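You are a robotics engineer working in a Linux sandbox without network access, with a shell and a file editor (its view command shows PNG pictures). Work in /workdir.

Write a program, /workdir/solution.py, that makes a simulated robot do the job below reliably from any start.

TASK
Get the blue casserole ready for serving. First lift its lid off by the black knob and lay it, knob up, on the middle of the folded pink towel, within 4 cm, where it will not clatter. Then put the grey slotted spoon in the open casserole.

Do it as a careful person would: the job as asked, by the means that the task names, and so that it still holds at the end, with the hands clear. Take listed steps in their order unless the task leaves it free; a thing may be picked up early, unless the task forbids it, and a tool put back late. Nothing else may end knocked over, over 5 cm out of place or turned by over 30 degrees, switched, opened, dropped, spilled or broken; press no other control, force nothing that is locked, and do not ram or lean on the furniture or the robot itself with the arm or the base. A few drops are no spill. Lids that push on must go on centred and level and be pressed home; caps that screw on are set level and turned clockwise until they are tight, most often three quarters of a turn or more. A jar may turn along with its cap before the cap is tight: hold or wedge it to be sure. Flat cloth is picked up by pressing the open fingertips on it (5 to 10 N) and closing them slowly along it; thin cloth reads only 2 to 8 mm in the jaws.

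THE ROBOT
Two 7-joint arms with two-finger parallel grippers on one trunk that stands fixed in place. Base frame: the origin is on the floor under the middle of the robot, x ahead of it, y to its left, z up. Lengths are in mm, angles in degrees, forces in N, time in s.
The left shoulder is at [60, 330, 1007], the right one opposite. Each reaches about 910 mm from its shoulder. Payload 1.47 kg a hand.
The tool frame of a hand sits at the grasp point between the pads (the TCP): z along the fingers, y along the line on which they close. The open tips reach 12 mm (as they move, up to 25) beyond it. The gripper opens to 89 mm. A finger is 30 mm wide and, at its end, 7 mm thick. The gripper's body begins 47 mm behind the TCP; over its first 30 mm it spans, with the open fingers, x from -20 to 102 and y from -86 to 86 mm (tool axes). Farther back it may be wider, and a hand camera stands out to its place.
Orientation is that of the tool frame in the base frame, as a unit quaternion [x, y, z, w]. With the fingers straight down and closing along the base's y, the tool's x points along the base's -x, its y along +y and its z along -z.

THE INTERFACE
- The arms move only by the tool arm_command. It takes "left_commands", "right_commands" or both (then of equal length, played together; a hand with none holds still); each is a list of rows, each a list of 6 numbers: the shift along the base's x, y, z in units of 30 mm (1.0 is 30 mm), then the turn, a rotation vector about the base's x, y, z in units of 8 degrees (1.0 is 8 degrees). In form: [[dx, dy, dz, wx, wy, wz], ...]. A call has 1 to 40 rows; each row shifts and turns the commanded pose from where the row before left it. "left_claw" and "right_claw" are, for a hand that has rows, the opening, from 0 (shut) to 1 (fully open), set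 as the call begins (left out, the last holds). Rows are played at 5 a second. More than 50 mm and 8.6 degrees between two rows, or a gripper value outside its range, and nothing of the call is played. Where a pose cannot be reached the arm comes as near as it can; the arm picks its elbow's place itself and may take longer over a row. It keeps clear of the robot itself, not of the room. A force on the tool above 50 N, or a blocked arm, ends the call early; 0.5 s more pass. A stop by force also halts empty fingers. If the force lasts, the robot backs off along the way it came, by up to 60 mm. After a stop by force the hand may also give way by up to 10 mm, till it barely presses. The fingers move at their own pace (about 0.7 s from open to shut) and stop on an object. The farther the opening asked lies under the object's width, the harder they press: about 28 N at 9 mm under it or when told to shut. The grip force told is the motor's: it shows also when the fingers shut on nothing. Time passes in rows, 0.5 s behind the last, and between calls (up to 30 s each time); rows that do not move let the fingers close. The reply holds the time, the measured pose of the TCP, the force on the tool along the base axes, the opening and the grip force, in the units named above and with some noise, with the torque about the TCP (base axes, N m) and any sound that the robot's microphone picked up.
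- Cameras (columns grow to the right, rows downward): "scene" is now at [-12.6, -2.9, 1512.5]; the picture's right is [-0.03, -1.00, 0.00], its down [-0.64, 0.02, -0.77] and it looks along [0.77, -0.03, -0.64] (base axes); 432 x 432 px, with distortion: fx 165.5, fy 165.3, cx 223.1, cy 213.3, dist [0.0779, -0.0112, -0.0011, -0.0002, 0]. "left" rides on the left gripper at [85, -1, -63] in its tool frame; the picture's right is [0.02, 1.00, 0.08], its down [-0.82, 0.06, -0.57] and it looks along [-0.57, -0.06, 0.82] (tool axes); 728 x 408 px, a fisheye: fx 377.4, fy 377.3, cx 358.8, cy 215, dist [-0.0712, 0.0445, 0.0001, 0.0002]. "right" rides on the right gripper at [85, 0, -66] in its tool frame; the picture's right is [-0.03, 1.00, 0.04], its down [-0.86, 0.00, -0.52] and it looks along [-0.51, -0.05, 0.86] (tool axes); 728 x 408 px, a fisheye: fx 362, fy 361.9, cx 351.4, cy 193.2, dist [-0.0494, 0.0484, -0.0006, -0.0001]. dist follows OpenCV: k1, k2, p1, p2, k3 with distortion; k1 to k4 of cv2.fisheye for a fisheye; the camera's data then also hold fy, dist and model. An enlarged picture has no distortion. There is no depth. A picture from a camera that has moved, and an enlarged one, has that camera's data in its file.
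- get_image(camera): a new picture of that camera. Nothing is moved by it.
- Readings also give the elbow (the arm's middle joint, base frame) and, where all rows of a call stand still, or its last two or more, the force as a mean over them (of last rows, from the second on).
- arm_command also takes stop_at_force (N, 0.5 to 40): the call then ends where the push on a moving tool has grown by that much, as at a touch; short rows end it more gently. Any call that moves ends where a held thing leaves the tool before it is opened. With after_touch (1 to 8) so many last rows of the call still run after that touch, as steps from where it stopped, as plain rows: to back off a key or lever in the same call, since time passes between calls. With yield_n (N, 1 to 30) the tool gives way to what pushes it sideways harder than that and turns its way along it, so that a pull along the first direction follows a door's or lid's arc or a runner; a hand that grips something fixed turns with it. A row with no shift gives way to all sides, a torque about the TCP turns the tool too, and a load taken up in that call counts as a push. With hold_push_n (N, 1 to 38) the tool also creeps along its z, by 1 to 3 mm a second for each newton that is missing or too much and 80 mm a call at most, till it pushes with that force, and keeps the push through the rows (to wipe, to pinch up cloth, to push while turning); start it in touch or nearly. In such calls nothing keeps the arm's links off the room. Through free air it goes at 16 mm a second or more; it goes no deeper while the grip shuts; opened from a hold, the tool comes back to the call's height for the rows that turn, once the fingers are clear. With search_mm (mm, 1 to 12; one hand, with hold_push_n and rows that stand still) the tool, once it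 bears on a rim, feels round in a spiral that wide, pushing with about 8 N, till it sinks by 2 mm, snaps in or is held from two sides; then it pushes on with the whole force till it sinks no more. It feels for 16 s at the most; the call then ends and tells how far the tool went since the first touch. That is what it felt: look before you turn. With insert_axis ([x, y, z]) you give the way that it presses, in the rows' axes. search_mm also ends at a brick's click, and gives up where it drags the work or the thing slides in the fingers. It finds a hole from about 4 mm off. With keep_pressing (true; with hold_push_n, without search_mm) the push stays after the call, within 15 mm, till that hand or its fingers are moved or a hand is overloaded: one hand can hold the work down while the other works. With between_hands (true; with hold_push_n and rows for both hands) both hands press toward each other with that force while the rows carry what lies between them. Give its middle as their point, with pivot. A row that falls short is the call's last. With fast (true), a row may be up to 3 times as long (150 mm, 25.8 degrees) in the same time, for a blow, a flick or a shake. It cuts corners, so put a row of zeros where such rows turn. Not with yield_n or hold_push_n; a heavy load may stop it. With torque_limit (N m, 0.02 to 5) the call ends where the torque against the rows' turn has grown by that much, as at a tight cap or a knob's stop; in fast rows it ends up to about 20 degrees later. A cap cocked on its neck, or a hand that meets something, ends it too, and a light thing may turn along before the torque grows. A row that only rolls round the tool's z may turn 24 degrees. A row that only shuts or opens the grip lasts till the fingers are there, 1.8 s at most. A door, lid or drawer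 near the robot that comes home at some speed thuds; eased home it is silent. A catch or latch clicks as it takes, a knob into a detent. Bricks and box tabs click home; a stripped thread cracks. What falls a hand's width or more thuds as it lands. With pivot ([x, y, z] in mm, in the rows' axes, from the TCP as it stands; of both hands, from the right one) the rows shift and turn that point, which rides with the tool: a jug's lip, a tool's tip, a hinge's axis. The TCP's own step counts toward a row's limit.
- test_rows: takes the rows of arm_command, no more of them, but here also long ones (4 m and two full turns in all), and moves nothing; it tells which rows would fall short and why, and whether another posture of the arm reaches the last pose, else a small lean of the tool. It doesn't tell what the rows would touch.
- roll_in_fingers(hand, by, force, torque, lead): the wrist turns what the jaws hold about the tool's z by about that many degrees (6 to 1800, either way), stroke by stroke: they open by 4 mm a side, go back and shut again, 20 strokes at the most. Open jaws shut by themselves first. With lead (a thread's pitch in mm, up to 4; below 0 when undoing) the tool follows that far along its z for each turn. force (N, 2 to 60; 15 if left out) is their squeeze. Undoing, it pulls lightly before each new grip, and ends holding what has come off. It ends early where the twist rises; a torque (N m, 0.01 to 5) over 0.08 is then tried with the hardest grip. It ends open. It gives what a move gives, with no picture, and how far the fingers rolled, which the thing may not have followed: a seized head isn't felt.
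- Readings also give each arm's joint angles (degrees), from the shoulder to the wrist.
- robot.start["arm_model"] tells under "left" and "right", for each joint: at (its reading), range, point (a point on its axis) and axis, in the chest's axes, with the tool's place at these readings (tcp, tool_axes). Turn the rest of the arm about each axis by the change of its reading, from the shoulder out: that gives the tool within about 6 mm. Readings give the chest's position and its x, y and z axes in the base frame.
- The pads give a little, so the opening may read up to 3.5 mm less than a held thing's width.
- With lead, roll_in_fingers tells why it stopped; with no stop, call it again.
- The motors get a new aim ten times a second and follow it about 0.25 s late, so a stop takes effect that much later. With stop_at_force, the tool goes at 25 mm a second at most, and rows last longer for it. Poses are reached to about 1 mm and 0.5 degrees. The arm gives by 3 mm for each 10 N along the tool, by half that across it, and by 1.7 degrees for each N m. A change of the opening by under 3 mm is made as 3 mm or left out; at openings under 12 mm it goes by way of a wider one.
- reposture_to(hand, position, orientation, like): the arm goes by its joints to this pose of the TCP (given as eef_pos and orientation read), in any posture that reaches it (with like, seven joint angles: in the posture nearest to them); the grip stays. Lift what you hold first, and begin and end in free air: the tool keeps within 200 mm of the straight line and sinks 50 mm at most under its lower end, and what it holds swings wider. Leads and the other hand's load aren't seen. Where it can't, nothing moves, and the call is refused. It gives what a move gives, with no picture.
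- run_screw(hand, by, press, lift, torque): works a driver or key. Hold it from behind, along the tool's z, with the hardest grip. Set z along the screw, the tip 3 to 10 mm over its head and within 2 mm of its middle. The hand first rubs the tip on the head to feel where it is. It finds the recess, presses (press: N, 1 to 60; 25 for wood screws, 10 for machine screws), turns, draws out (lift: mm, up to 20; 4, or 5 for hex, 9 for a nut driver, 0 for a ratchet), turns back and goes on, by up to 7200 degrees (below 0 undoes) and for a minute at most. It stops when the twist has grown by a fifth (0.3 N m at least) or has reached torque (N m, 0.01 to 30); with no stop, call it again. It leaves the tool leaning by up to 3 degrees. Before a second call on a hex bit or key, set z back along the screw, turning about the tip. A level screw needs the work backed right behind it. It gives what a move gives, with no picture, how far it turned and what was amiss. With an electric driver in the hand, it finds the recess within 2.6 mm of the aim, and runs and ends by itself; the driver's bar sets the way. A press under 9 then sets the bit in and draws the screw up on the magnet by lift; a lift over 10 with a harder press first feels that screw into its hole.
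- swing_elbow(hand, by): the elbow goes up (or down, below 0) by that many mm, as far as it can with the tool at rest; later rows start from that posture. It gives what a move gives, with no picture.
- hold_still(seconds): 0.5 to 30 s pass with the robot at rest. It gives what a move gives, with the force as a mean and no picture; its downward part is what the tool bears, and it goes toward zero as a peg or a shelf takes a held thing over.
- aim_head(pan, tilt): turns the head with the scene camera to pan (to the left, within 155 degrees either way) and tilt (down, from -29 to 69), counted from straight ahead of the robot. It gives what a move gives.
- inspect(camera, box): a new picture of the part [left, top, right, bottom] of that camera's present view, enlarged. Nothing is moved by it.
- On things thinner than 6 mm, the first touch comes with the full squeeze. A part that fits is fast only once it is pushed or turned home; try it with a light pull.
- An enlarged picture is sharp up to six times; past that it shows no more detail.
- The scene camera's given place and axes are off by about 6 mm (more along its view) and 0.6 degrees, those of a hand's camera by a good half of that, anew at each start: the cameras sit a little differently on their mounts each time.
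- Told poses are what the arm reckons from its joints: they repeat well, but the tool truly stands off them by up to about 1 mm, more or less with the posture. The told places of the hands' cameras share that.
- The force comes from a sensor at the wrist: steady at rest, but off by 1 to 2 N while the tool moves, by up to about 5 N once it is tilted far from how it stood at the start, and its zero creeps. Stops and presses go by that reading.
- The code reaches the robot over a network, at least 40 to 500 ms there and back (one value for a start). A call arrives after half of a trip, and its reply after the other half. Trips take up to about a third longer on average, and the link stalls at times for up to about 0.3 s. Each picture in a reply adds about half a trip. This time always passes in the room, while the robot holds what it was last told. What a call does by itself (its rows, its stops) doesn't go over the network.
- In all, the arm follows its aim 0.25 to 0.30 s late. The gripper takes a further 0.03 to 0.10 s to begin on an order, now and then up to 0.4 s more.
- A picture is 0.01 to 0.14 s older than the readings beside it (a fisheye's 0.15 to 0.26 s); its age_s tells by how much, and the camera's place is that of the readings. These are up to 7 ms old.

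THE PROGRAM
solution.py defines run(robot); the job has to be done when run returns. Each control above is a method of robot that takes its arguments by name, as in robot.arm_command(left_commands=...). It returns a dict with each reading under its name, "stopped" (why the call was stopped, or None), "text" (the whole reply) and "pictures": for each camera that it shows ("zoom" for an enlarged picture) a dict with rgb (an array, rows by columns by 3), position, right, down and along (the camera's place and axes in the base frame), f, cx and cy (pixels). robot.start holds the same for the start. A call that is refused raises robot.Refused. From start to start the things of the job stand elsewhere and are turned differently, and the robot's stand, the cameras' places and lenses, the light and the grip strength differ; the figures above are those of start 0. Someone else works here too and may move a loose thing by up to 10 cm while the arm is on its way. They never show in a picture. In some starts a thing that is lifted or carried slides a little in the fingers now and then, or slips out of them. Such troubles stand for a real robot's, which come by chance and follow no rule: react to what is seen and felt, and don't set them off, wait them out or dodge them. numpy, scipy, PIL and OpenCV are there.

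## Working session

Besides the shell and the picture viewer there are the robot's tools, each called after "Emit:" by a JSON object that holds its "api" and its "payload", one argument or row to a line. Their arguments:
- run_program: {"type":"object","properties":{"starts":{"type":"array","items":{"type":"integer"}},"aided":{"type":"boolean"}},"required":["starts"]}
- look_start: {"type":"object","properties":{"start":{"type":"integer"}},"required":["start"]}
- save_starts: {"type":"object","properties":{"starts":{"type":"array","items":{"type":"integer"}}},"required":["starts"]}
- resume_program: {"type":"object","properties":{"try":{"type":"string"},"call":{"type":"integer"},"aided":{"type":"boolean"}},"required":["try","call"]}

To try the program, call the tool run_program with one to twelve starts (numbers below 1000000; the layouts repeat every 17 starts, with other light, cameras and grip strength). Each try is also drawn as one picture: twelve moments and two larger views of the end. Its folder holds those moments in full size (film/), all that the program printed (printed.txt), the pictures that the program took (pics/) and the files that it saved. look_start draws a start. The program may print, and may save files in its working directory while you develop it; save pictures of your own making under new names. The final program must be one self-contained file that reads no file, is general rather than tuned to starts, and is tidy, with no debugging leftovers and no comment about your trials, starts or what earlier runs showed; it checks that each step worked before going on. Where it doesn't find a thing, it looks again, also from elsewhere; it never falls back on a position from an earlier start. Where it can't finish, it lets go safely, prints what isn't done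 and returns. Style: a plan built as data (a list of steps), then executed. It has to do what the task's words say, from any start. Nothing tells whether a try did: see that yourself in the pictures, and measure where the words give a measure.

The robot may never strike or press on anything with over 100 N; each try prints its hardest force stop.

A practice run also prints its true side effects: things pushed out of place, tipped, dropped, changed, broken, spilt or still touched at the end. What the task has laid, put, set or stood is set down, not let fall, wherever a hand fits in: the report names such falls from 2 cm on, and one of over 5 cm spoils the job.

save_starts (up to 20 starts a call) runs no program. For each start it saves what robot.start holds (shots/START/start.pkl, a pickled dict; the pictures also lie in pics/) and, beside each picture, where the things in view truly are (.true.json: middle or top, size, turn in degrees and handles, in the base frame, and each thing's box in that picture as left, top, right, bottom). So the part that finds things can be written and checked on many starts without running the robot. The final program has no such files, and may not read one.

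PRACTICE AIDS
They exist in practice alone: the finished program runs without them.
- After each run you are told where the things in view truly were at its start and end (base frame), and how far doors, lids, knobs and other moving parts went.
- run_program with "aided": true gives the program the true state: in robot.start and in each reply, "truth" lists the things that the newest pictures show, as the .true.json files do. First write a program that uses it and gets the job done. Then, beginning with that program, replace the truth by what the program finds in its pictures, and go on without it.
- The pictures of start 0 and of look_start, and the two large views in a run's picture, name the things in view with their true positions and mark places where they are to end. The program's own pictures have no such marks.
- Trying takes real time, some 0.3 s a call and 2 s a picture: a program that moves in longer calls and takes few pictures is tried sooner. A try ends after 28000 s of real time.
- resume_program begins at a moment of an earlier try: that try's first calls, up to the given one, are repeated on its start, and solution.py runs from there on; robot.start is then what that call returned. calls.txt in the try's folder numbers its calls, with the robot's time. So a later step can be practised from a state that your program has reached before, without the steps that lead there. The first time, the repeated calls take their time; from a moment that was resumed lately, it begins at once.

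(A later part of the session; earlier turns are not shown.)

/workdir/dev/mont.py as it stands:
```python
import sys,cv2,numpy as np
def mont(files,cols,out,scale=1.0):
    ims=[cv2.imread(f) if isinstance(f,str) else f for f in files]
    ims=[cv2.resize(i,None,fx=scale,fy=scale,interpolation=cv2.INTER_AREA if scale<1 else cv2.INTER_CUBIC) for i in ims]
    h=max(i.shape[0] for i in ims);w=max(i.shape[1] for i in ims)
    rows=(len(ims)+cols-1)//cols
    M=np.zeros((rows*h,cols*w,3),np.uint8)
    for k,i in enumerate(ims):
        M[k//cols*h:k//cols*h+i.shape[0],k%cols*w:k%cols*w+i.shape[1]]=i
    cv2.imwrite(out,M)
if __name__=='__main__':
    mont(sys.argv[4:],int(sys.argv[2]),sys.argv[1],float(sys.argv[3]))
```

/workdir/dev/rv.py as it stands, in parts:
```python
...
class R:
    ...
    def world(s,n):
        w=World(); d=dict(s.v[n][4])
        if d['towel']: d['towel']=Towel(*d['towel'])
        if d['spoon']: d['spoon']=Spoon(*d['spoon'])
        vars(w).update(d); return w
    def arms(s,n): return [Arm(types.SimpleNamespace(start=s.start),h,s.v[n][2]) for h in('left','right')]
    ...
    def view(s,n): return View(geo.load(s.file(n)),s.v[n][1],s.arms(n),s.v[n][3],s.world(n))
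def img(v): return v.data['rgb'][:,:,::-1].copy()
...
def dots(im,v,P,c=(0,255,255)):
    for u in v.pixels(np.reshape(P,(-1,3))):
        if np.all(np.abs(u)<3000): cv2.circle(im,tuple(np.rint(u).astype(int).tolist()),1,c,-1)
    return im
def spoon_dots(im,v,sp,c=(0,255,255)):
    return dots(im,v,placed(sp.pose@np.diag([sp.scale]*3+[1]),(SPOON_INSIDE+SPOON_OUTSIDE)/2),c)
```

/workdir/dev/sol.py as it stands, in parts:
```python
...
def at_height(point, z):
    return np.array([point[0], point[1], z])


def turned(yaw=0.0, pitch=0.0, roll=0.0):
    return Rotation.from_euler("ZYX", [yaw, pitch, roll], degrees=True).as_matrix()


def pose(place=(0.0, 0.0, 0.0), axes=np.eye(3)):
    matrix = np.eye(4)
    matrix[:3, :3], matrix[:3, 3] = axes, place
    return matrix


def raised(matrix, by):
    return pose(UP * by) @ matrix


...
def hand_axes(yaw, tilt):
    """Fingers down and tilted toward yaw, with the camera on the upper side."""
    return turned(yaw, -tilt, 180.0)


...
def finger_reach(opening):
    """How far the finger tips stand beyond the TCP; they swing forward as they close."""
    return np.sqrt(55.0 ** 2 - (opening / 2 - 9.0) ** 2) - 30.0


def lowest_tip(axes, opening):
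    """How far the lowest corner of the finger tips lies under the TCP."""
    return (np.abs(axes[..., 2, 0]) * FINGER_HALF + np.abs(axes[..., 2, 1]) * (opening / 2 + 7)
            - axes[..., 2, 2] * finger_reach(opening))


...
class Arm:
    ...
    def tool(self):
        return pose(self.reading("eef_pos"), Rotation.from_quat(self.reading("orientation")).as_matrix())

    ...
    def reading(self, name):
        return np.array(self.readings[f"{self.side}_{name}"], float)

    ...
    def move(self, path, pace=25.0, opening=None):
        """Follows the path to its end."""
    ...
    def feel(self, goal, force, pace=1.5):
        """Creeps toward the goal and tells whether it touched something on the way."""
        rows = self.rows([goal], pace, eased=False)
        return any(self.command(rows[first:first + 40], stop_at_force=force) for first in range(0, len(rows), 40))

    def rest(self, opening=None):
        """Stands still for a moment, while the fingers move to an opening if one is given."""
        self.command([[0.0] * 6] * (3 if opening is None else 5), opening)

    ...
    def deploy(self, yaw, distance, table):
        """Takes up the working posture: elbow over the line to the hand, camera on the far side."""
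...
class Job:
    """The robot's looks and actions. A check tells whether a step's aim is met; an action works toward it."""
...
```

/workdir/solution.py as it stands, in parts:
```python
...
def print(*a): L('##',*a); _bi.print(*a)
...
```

View /workdir/dev/m1.png

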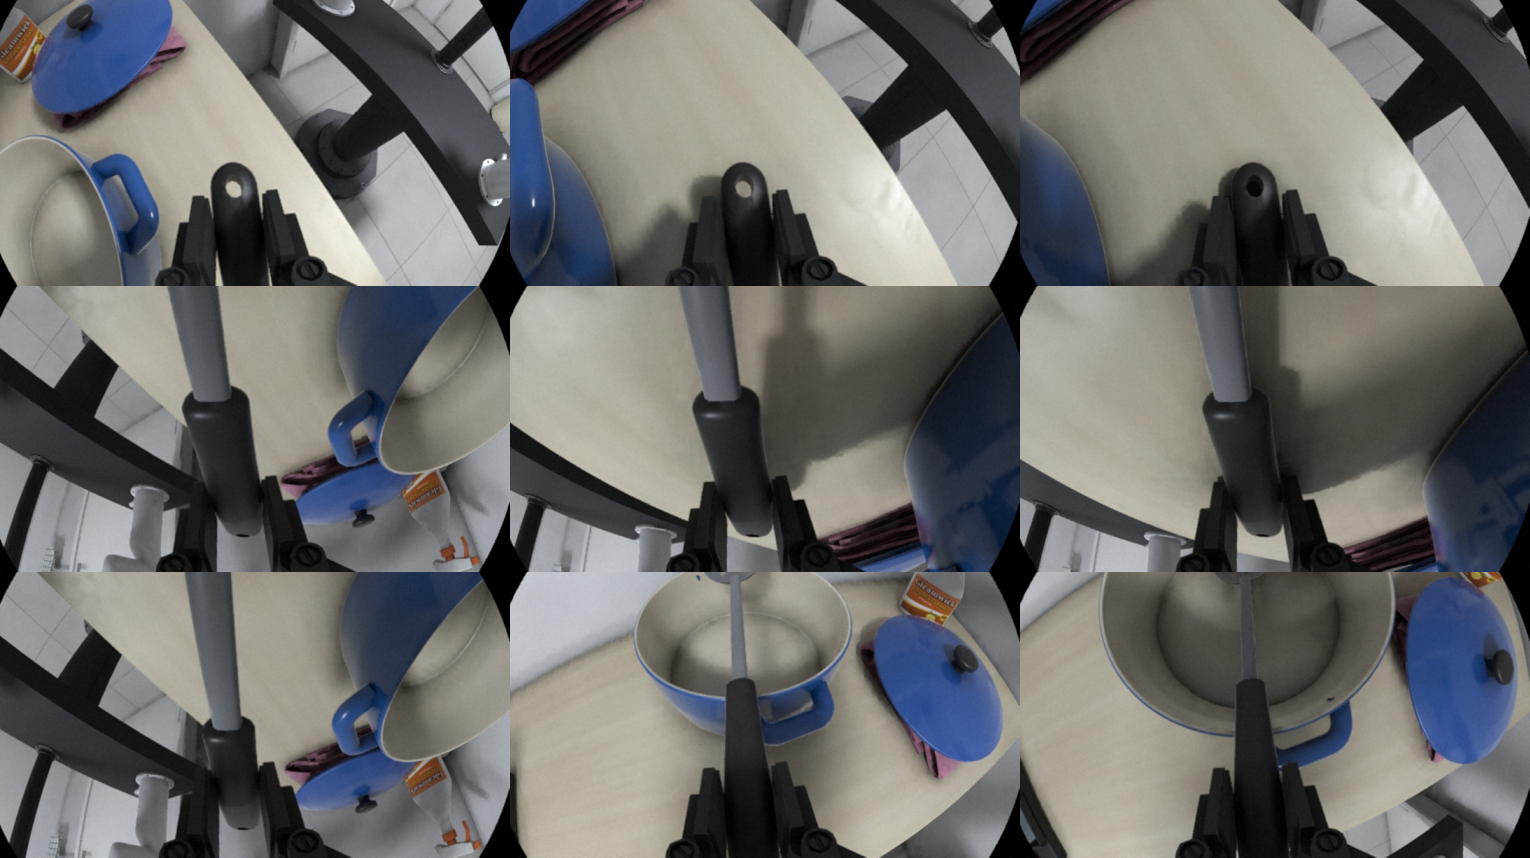

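```bash
cd /workdir; cat > dev/exp1.py <<'E'

def run(robot):
    job=Job(robot); T={}
    def tr():
        for t in job.readings.get('truth',[]): T[t['name']]=t
        return T['slotted spoon']
    tr(); tz=T['casserole']['foot_top_z'][0]; arm=job.arms[0]
    arm.deploy(4,470,tz); robot.get_image(camera='scene'); robot.get_image(camera='left'); out=open('log.txt','w')
    for along,tilt in [(0,15),(-25,15),(25,15),(45,15),(80,15),(-25,35),(0,35),(25,35),(45,35),(80,35),(-25,50),(0,50),(45,50),(80,50),(100,35)]:
        s=tr(); sp=pose(at_height(s['handles'][0],tz+9),turned(s['yaw'])); W=24 if along<60 else 10
        axes=hand_axes(0,tilt); pinch=axes@[np.clip(-axes[2,0]*25,-10,10),0,finger_reach(W)-5]
        g=sp@pose([along-pinch[0],0,lowest_tip(axes,W)+1-9],axes)
        try:
            arm.move([raised(g,60),raised(g,8)],opening=46)
            arm.feel(raised(g,-12),4); z0=arm.tool[2,3]; arm.move([raised(arm.tool,2.5)]); arm.rest(0.0); g=arm.tool
            res=['rise %.1f w %.1f F %.1f tilt %d'%(g[2,3]-z0,arm.opening,arm.reading('contact_force')[2],tr()['tilt'])]
            try:
                arm.move([raised(g,45)],18); res.append('up w %.1f tilt %d'%(arm.opening,tr()['tilt']))
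                arm.move([raised(g,25),raised(g,60),raised(g,25),raised(g,45)],25); robot.hold_still(seconds=5); arm.rest(); s=tr()
                res.append('shaken w %.1f tilt %d'%(arm.opening,s['tilt'])); res.append(np.round(np.linalg.inv(arm.tool)@[*s['handles'][0],1]-np.linalg.inv(g)@sp[:,3])[:3].tolist())
                arm.move([raised(g,1)],10)
            except Setback as e: res.append(str(e)[:70])
            arm.rest(46); arm.move([raised(arm.tool,40)])
        except Setback as e: res=[str(e)]
        print(along,tilt,res,file=out,flush=True)
E
cat dev/sol.py dev/exp1.py > solution.py
```

```text
(no output)
```

Emit:
{"api": "run_program", "payload": {
  "starts": [3,20],
  "aided": true
}}

```text
start 3: the program ran to its end; ended at 346 s after 160 calls; force stops 0; side effects: none; picture: runs/009_start3/film.png
truly, at the start (base frame, mm): casserole lid middle [634.0, 54.0, 992.0], turned 101.0 degrees; folded hand towel middle [652.0, -279.0, 883.0], turned -95.0 degrees; slotted spoon middle [741.0, 281.0, 868.0], turned -19.0 degrees; casserole middle [634.0, 54.0, 912.0], turned 101.0 degrees
truly, at the end (base frame, mm): casserole lid middle [634.0, 54.0, 992.0], turned 101.0 degrees; folded hand towel middle [652.0, -279.0, 883.0], turned -95.0 degrees; slotted spoon middle [742.0, 289.0, 868.0], turned -19.0 degrees; casserole middle [634.0, 54.0, 912.0], turned 101.0 degrees; water tank middle [649.0, 486.0, 960.0], turned 180.0 degrees; warming plate switch middle [577.0, 504.0, 886.0], slid to 0.0 (shut 0.0, open 20.0); coffee pad middle [517.0, 499.0, 860.0], turned 180.0 degrees; pad coffee maker middle [655.0, 564.0, 981.0], turned -90.0 degrees; pad coffee maker cord middle [869.0, 594.0, 876.0]; coffee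 jug middle [596.0, 609.0, 938.0], turned -90.0 degrees; pad coffee maker brew button middle [558.0, 557.0, 1074.0], slid to -0.0 (shut 0.0, open 3.0); pad coffee maker plug middle [945.0, 578.0, 977.0], turned -90.0 degrees; coffee pad middle [517.0, 577.0, 860.0], turned 180.0 degrees; pad coffee maker lid latch middle [552.0, 561.0, 1104.0], slid to 0.0 (shut 0.0, open 20.0); pad coffee maker lid middle [621.0, 611.0, 1114.0], turned to -0.0 degrees (shut 0.0, open 100.0); coffee pad middle [517.0, 655.0, 860.0], turned 180.0 degrees
truly, parts that move: pad coffee maker lid latch slides from 0 (shut) to 20 (open) mm: 0 at the start, 0 to 0 on the way, 0 at the end; pad coffee maker brew button slides from 0 (shut) to 3 (open) mm: -0 at the start, -0 to -0 on the way, -0 at the end; pad coffee maker lid turns from 0 (shut) to 100 (open) degrees: -0 at the start, -0 to -0 on the way, -0 at the end; warming plate switch slides from 0 (shut) to 20 (open) mm: 0 at the start, 0 to 0 on the way, 0 at the end

start 20: the program ran to its end; ended at 377 s after 168 calls; force stops 0; side effects: none; picture: runs/009_start20/film.png
truly, at the start (base frame, mm): casserole lid middle [634.0, 54.0, 992.0], turned 101.0 degrees; folded hand towel middle [652.0, -279.0, 883.0], turned -95.0 degrees; slotted spoon middle [741.0, 281.0, 868.0], turned -19.0 degrees; casserole middle [634.0, 54.0, 912.0], turned 101.0 degrees
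truly, at the end (base frame, mm): casserole lid middle [634.0, 54.0, 992.0], turned 101.0 degrees; folded hand towel middle [652.0, -279.0, 883.0], turned -95.0 degrees; slotted spoon middle [742.0, 268.0, 868.0], turned -16.0 degrees; casserole middle [634.0, 54.0, 912.0], turned 101.0 degrees; water tank middle [649.0, 486.0, 960.0], turned 180.0 degrees; warming plate switch middle [577.0, 504.0, 886.0], slid to 0.0 (shut 0.0, open 20.0); coffee pad middle [517.0, 499.0, 860.0], turned 180.0 degrees; pad coffee maker middle [655.0, 564.0, 981.0], turned -90.0 degrees; pad coffee maker cord middle [869.0, 594.0, 876.0]; coffee jug middle [596.0, 609.0, 938.0], turned -90.0 degrees; pad coffee maker brew button middle [558.0, 557.0, 1074.0], slid to -0.0 (shut 0.0, open 3.0); pad coffee maker plug middle [945.0, 578.0, 977.0], turned -90.0 degrees; coffee pad middle [517.0, 577.0, 860.0], turned 180.0 degrees; pad coffee maker lid latch middle [552.0, 561.0, 1104.0], slid to 0.0 (shut 0.0, open 20.0); pad coffee maker lid middle [621.0, 611.0, 1114.0], turned to -0.0 degrees (shut 0.0, open 100.0); hand vacuum middle [669.0, 377.0, 522.0], turned -112.0 degrees
truly, parts that move: pad coffee maker lid latch slides from 0 (shut) to 20 (open) mm: 0 at the start, 0 to 0 on the way, 0 at the end; pad coffee maker brew button slides from 0 (shut) to 3 (open) mm: -0 at the start, -0 to -0 on the way, -0 at the end; pad coffee maker lid turns from 0 (shut) to 100 (open) degrees: -0 at the start, -0 to -0 on the way, -0 at the end; warming plate switch slides from 0 (shut) to 20 (open) mm: 0 at the start, 0 to 0 on the way, 0 at the end
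```

```bash
cd /workdir; cat runs/009_start3/log.txt; echo; cat runs/009_start20/log.txt
```

```text
0 15 ['rise 2.0 w 24.8 F 0.2 tilt 0', 'stopped in row 6 (left hand): the held thing left the tool; the comman']
-25 15 ['rise 2.1 w 25.6 F 0.1 tilt 0', 'up w 25.6 tilt 1', 'shaken w 25.6 tilt 2', [-0.0, -1.0, 1.0]]
25 15 ['rise 2.1 w 22.7 F 0.2 tilt 0', 'up w 22.7 tilt 0', 'shaken w 22.7 tilt 0', [-0.0, -0.0, -0.0]]
45 15 ['rise 2.1 w 20.5 F 0.7 tilt 0', 'up w 20.5 tilt 0', 'shaken w 20.5 tilt 1', [-1.0, -1.0, 0.0]]
80 15 ['rise 2.1 w 9.4 F 0.3 tilt 0', 'up w 9.4 tilt 0', 'shaken w 9.4 tilt 3', [0.0, -1.0, 1.0]]
-25 35 ['rise 2.1 w 25.6 F 0.7 tilt 0', 'up w 25.6 tilt 11', 'shaken w 25.2 tilt 11', [-2.0, 0.0, 4.0]]
0 35 ['rise 2.4 w 24.5 F 0.5 tilt 0', 'up w 24.5 tilt 0', 'shaken w 24.5 tilt 0', [0.0, -0.0, 0.0]]
25 35 ['rise 1.9 w 22.3 F 0.8 tilt 0', 'up w 22.3 tilt 0', 'shaken w 22.3 tilt 2', [0.0, -0.0, -0.0]]
45 35 ['rise 2.0 w 20.2 F 0.7 tilt 0', 'up w 20.2 tilt 0', 'shaken w 20.2 tilt 0', [-1.0, -0.0, -0.0]]
80 35 ['rise 2.1 w 9.4 F 0.5 tilt 0', 'up w 9.4 tilt 0', 'shaken w 9.4 tilt 0', [1.0, -1.0, 1.0]]
-25 50 ['rise 2.2 w 25.6 F 1.2 tilt 0', 'up w 25.6 tilt 11', 'shaken w 25.6 tilt 11', [-3.0, 0.0, 3.0]]
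0 50 ['rise 1.8 w 24.5 F 0.7 tilt 0', 'stopped in row 6 (left hand): the held thing left the tool; the comman']
45 50 ['rise 2.1 w 20.5 F 0.8 tilt 17', 'up w 20.5 tilt 17', 'shaken w 20.5 tilt 16', [0.0, -0.0, 0.0]]
80 50 ['rise 1.9 w 9.4 F 1.2 tilt 14', 'up w 9.4 tilt 14', 'shaken w 9.4 tilt 14', [1.0, -1.0, 0.0]]
100 35 ['rise 2.1 w 9.4 F 0.9 tilt 6', 'up w 9.4 tilt 6', 'shaken w 9.4 tilt 6', [-0.0, -1.0, 1.0]]

0 15 ['rise 2.0 w 24.8 F 0.0 tilt 1', 'up w 24.8 tilt 1', 'shaken w 24.8 tilt 1', [-0.0, 1.0, -0.0]]
-25 15 ['rise 2.1 w 25.7 F -0.1 tilt 0', 'up w 25.7 tilt 0', 'shaken w 25.7 tilt 0', [-0.0, 0.0, 0.0]]
25 15 ['rise 2.1 w 22.8 F 0.0 tilt 1', 'up w 22.8 tilt 1', 'shaken w 22.8 tilt 1', [0.0, 2.0, 0.0]]
45 15 ['rise 1.8 w 20.4 F -0.1 tilt 0', 'up w 20.4 tilt 0', 'shaken w 20.4 tilt 0', [0.0, 3.0, 0.0]]
80 15 ['rise 2.0 w 9.2 F -0.2 tilt 1', 'up w 9.2 tilt 2', 'shaken w 9.2 tilt 3', [-0.0, 2.0, -0.0]]
-25 35 ['rise 2.0 w 25.7 F -0.5 tilt 1', 'up w 25.7 tilt 3', 'shaken w 25.7 tilt 4', [-2.0, 2.0, 1.0]]
0 35 ['rise 2.2 w 24.5 F -0.6 tilt 0', 'up w 24.5 tilt 0', 'shaken w 24.5 tilt 0', [-0.0, 2.0, 0.0]]
25 35 ['rise 2.1 w 22.4 F -0.4 tilt 0', 'up w 22.4 tilt 0', 'shaken w 22.4 tilt 1', [1.0, 2.0, 0.0]]
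45 35 ['rise 1.9 w 20.1 F -0.9 tilt 0', 'up w 20.1 tilt 0', 'shaken w 20.1 tilt 0', [0.0, 1.0, 1.0]]
80 35 ['rise 2.0 w 9.2 F -0.8 tilt 3', 'up w 9.2 tilt 3', 'shaken w 9.2 tilt 3', [0.0, 2.0, 0.0]]
-25 50 ['rise 3.2 w 25.7 F 1.2 tilt 0', 'up w 25.7 tilt 11', 'shaken w 25.2 tilt 12', [-4.0, 1.0, 2.0]]
0 50 ['rise 2.1 w 24.5 F -1.2 tilt 1', 'up w 24.5 tilt 1', 'shaken w 24.5 tilt 1', [0.0, 2.0, -0.0]]
45 50 ['rise 2.7 w 20.4 F 0.9 tilt 0', 'up w 20.4 tilt 1', 'shaken w 20.4 tilt 1', [0.0, 2.0, 1.0]]
80 50 ['rise 2.1 w 9.2 F -1.1 tilt 5', 'up w 9.2 tilt 5', 'shaken w 9.2 tilt 5', [0.0, 1.0, 1.0]]
100 35 ['rise 2.1 w 9.2 F -1.0 tilt 1', 'up w 9.2 tilt 2', 'shaken w 9.2 tilt 2', [-0.0, 1.0, 1.0]]
```

```bash
cd /workdir; grep -n '^    14[3-7] ' runs/008_start5/log.txt | cut -c1-170; cat > solution.py <<'E'
import numpy as np
def run(robot):
    for k in range(26):
        r=robot.arm_command(left_commands=[[0,0,0.2,0,0,0]])
        s=[t for t in r['truth'] if t['name']=='slotted spoon']
        s=s[0] if s else {}
        print(r['left_eef_pos'][2],r['left_gripper_width'],r['left_grip_force'],s.get('handles'),s.get('tilt'),s.get('foot_top_z'),(r['stopped'] or '')[:60])
        if r['stopped']: break
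E
```

```text
318:    143 t275.2 l n8 6 (532.5,-19.7,892.3) q (25,36,37,98,-74,83,129) el (232,215,1221) F (0.3,-0.3,0.6) T (0.01,0.18,0.01) w 45.5  ["left joints allow a turn about th
319:    144 t277.7 l n14 4 (532.6,-20.2,884.4) q (25,36,36,98,-74,82,130) el (234,213,1218) F (0.6,-0.4,1.4) T (0.02,0.15,0.03) w 45.5 stopped in row 9 (left hand): the f
320:    145 t278.9 l n2  (532.4,-20.1,886.5) q (25,36,36,98,-74,82,130) el (234,214,1219) F (0.4,-0.3,0.5) T (0.01,0.17,0.01) w 45.5  ["left joints allow a turn about the
321:    146 t281.1 l n5  (532.5,-20.1,886.4) q (25,36,36,98,-74,82,130) el (234,214,1219) F (0.2,-0.4,0.7) T (0.01,0.18,0.02) w 25.2  ["left joints allow a turn about the
327:    147 t284.0 l n22  (537.0,-20.3,1031.1) q (22,22,39,95,-67,83,112) el (185,243,1263) F (0.4,-0.1,0.9) T (-0.03,0.21,0.00) w 0.0 stopped in row 10 (left hand): the 
```

Emit:
{"api": "resume_program", "payload": {
  "try": "008_start5",
  "call": 146,
  "aided": true
}}

```text
start 5: the program ran to its end; ended at 299 s after 18 calls; force stops 0; side effects: slotted spoon was dropped, not set down; slotted spoon was let fall 9 cm into its place; picture: runs/010_start5/film.png
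truly, at the start (base frame, mm): casserole lid middle [792.0, -127.0, 994.0], turned -4.0 degrees; folded hand towel middle [622.0, -373.0, 884.0], turned -4.0 degrees; slotted spoon middle [739.0, 185.0, 869.0], turned 152.0 degrees; casserole middle [792.0, -127.0, 914.0], turned -4.0 degrees
truly, at the end (base frame, mm): casserole lid middle [622.0, -367.0, 943.0], turned -23.0 degrees; folded hand towel middle [621.0, -373.0, 884.0], turned -4.0 degrees; slotted spoon middle [603.0, 49.0, 869.0], turned 48.0 degrees; casserole middle [792.0, -127.0, 914.0], turned -4.0 degrees; spray bottle trigger middle [808.0, -509.0, 1083.0], turned to -0.0 degrees (shut 0.0, open 20.0); spray bottle middle [776.0, -526.0, 992.0], turned -152.0 degrees; water tank middle [688.0, 383.0, 961.0], turned 175.0 degrees; donated book middle [815.0, -260.0, 1543.0], turned -95.0 degrees; coffee pad middle [555.0, 395.0, 861.0], turned 159.0 degrees; donated book middle [812.0, -307.0, 1551.0], turned -95.0 degrees; donated book middle [813.0, -285.0, 1552.0], turned -95.0 degrees; warming plate switch middle [617.0, 407.0, 887.0], slid to 0.0 (shut 0.0, open 20.0); donated book middle [822.0, -231.0, 1550.0], turned -95.0 degrees; donated book middle [815.0, -183.0, 1545.0], turned -95.0 degrees
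truly, parts that move: pad coffee maker lid latch slides from 0 (shut) to 20 (open) mm: 0 at the start, 0 to 0 on the way, 0 at the end; pad coffee maker brew button slides from 0 (shut) to 3 (open) mm: -0 at the start, -0 to -0 on the way, -0 at the end; pad coffee maker lid turns from 0 (shut) to 100 (open) degrees: -0 at the start, -0 to -0 on the way, -0 at the end; warming plate switch slides from 0 (shut) to 20 (open) mm: 0 at the start, 0 to 0 on the way, 0 at the end; spray bottle trigger turns from 0 (shut) to 20 (open) degrees: -0 at the start, -0 to -0 on the way, -0 at the end
892.7 25.2 27.9 [[542.0, -12.0, 872.0]] 0 [863.0, 888.0] 
898.3 25.2 27.4 [[542.0, -12.0, 878.0]] 0 [868.0, 893.0] 
904.3 25.2 27.9 [[542.0, -11.0, 884.0]] 0 [874.0, 899.0] 
911.1 25.2 27.8 [[542.0, -12.0, 891.0]] 0 [881.0, 906.0] 
917.1 25.2 27.5 [[542.0, -11.0, 896.0]] 0 [887.0, 912.0] 
922.7 25.2 27.7 [[542.0, -11.0, 902.0]] 0 [892.0, 918.0] 
928.7 25.2 28.0 [[542.0, -12.0, 908.0]] 0 [898.0, 924.0] 
934.6 25.2 27.6 [[542.0, -12.0, 914.0]] 0 [904.0, 930.0] 
940.6 25.2 27.5 [[542.0, -12.0, 920.0]] 0 [909.0, 935.0] 
946.6 25.2 28.4 [[542.0, -12.0, 926.0]] 0 [916.0, 942.0] 
953.4 25.2 27.7 [[542.0, -12.0, 933.0]] 0 [922.0, 948.0] 
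958.8 25.2 27.9 [[542.0, -12.0, 938.0]] 1 [927.0, 954.0] 
964.5 25.2 27.7 [[542.0, -12.0, 944.0]] 1 [933.0, 960.0] 
970.8 24.7 27.6 [[542.0, -11.0, 950.0]] 1 [939.0, 966.0] 
976.8 24.7 28.1 [[542.0, -12.0, 956.0]] 1 [945.0, 972.0] 
982.3 24.7 27.7 [[542.0, -12.0, 962.0]] 1 [951.0, 978.0] 
988.8 16.1 3.0 [[532.0, -31.0, 889.0]] 14 [861.0, 915.0] 
988.5 0.0 22.6 [[533.0, -30.0, 866.0]] 0 [857.0, 881.0] stopped in row 1 (left hand): the held thing left the tool;
```

```bash
cd /workdir/dev; cat > t8.py <<'E'
from rv import *
ims=[]
for run in sys.argv[1:]:
    r=R(run); n=[n for n in r.v if r.v[n][4]['spoon']][0]; ks=list(r.v); i=ks.index(n)
    w=r.world(ks[i+1]); v=r.view(ks[i-1]); im=img(v)
    if w.clutter is not None: dots(im,v,np.c_[w.clutter.data,np.full(w.clutter.n,w.table+10)],(0,0,255))
    spoon_dots(im,v,w.spoon); ims.append(im)
    v=r.view(11); w=r.world(14); im=img(v)
    if w.clutter is not None: dots(im,v,np.c_[w.clutter.data,np.full(w.clutter.n,w.table+10)],(0,0,255))
    ims.append(im)
mont(ims,2,'m1.png',0.9)
E
python3 t8.py 008_start8 008_start5 008_start1
```

```text
(no output)
```

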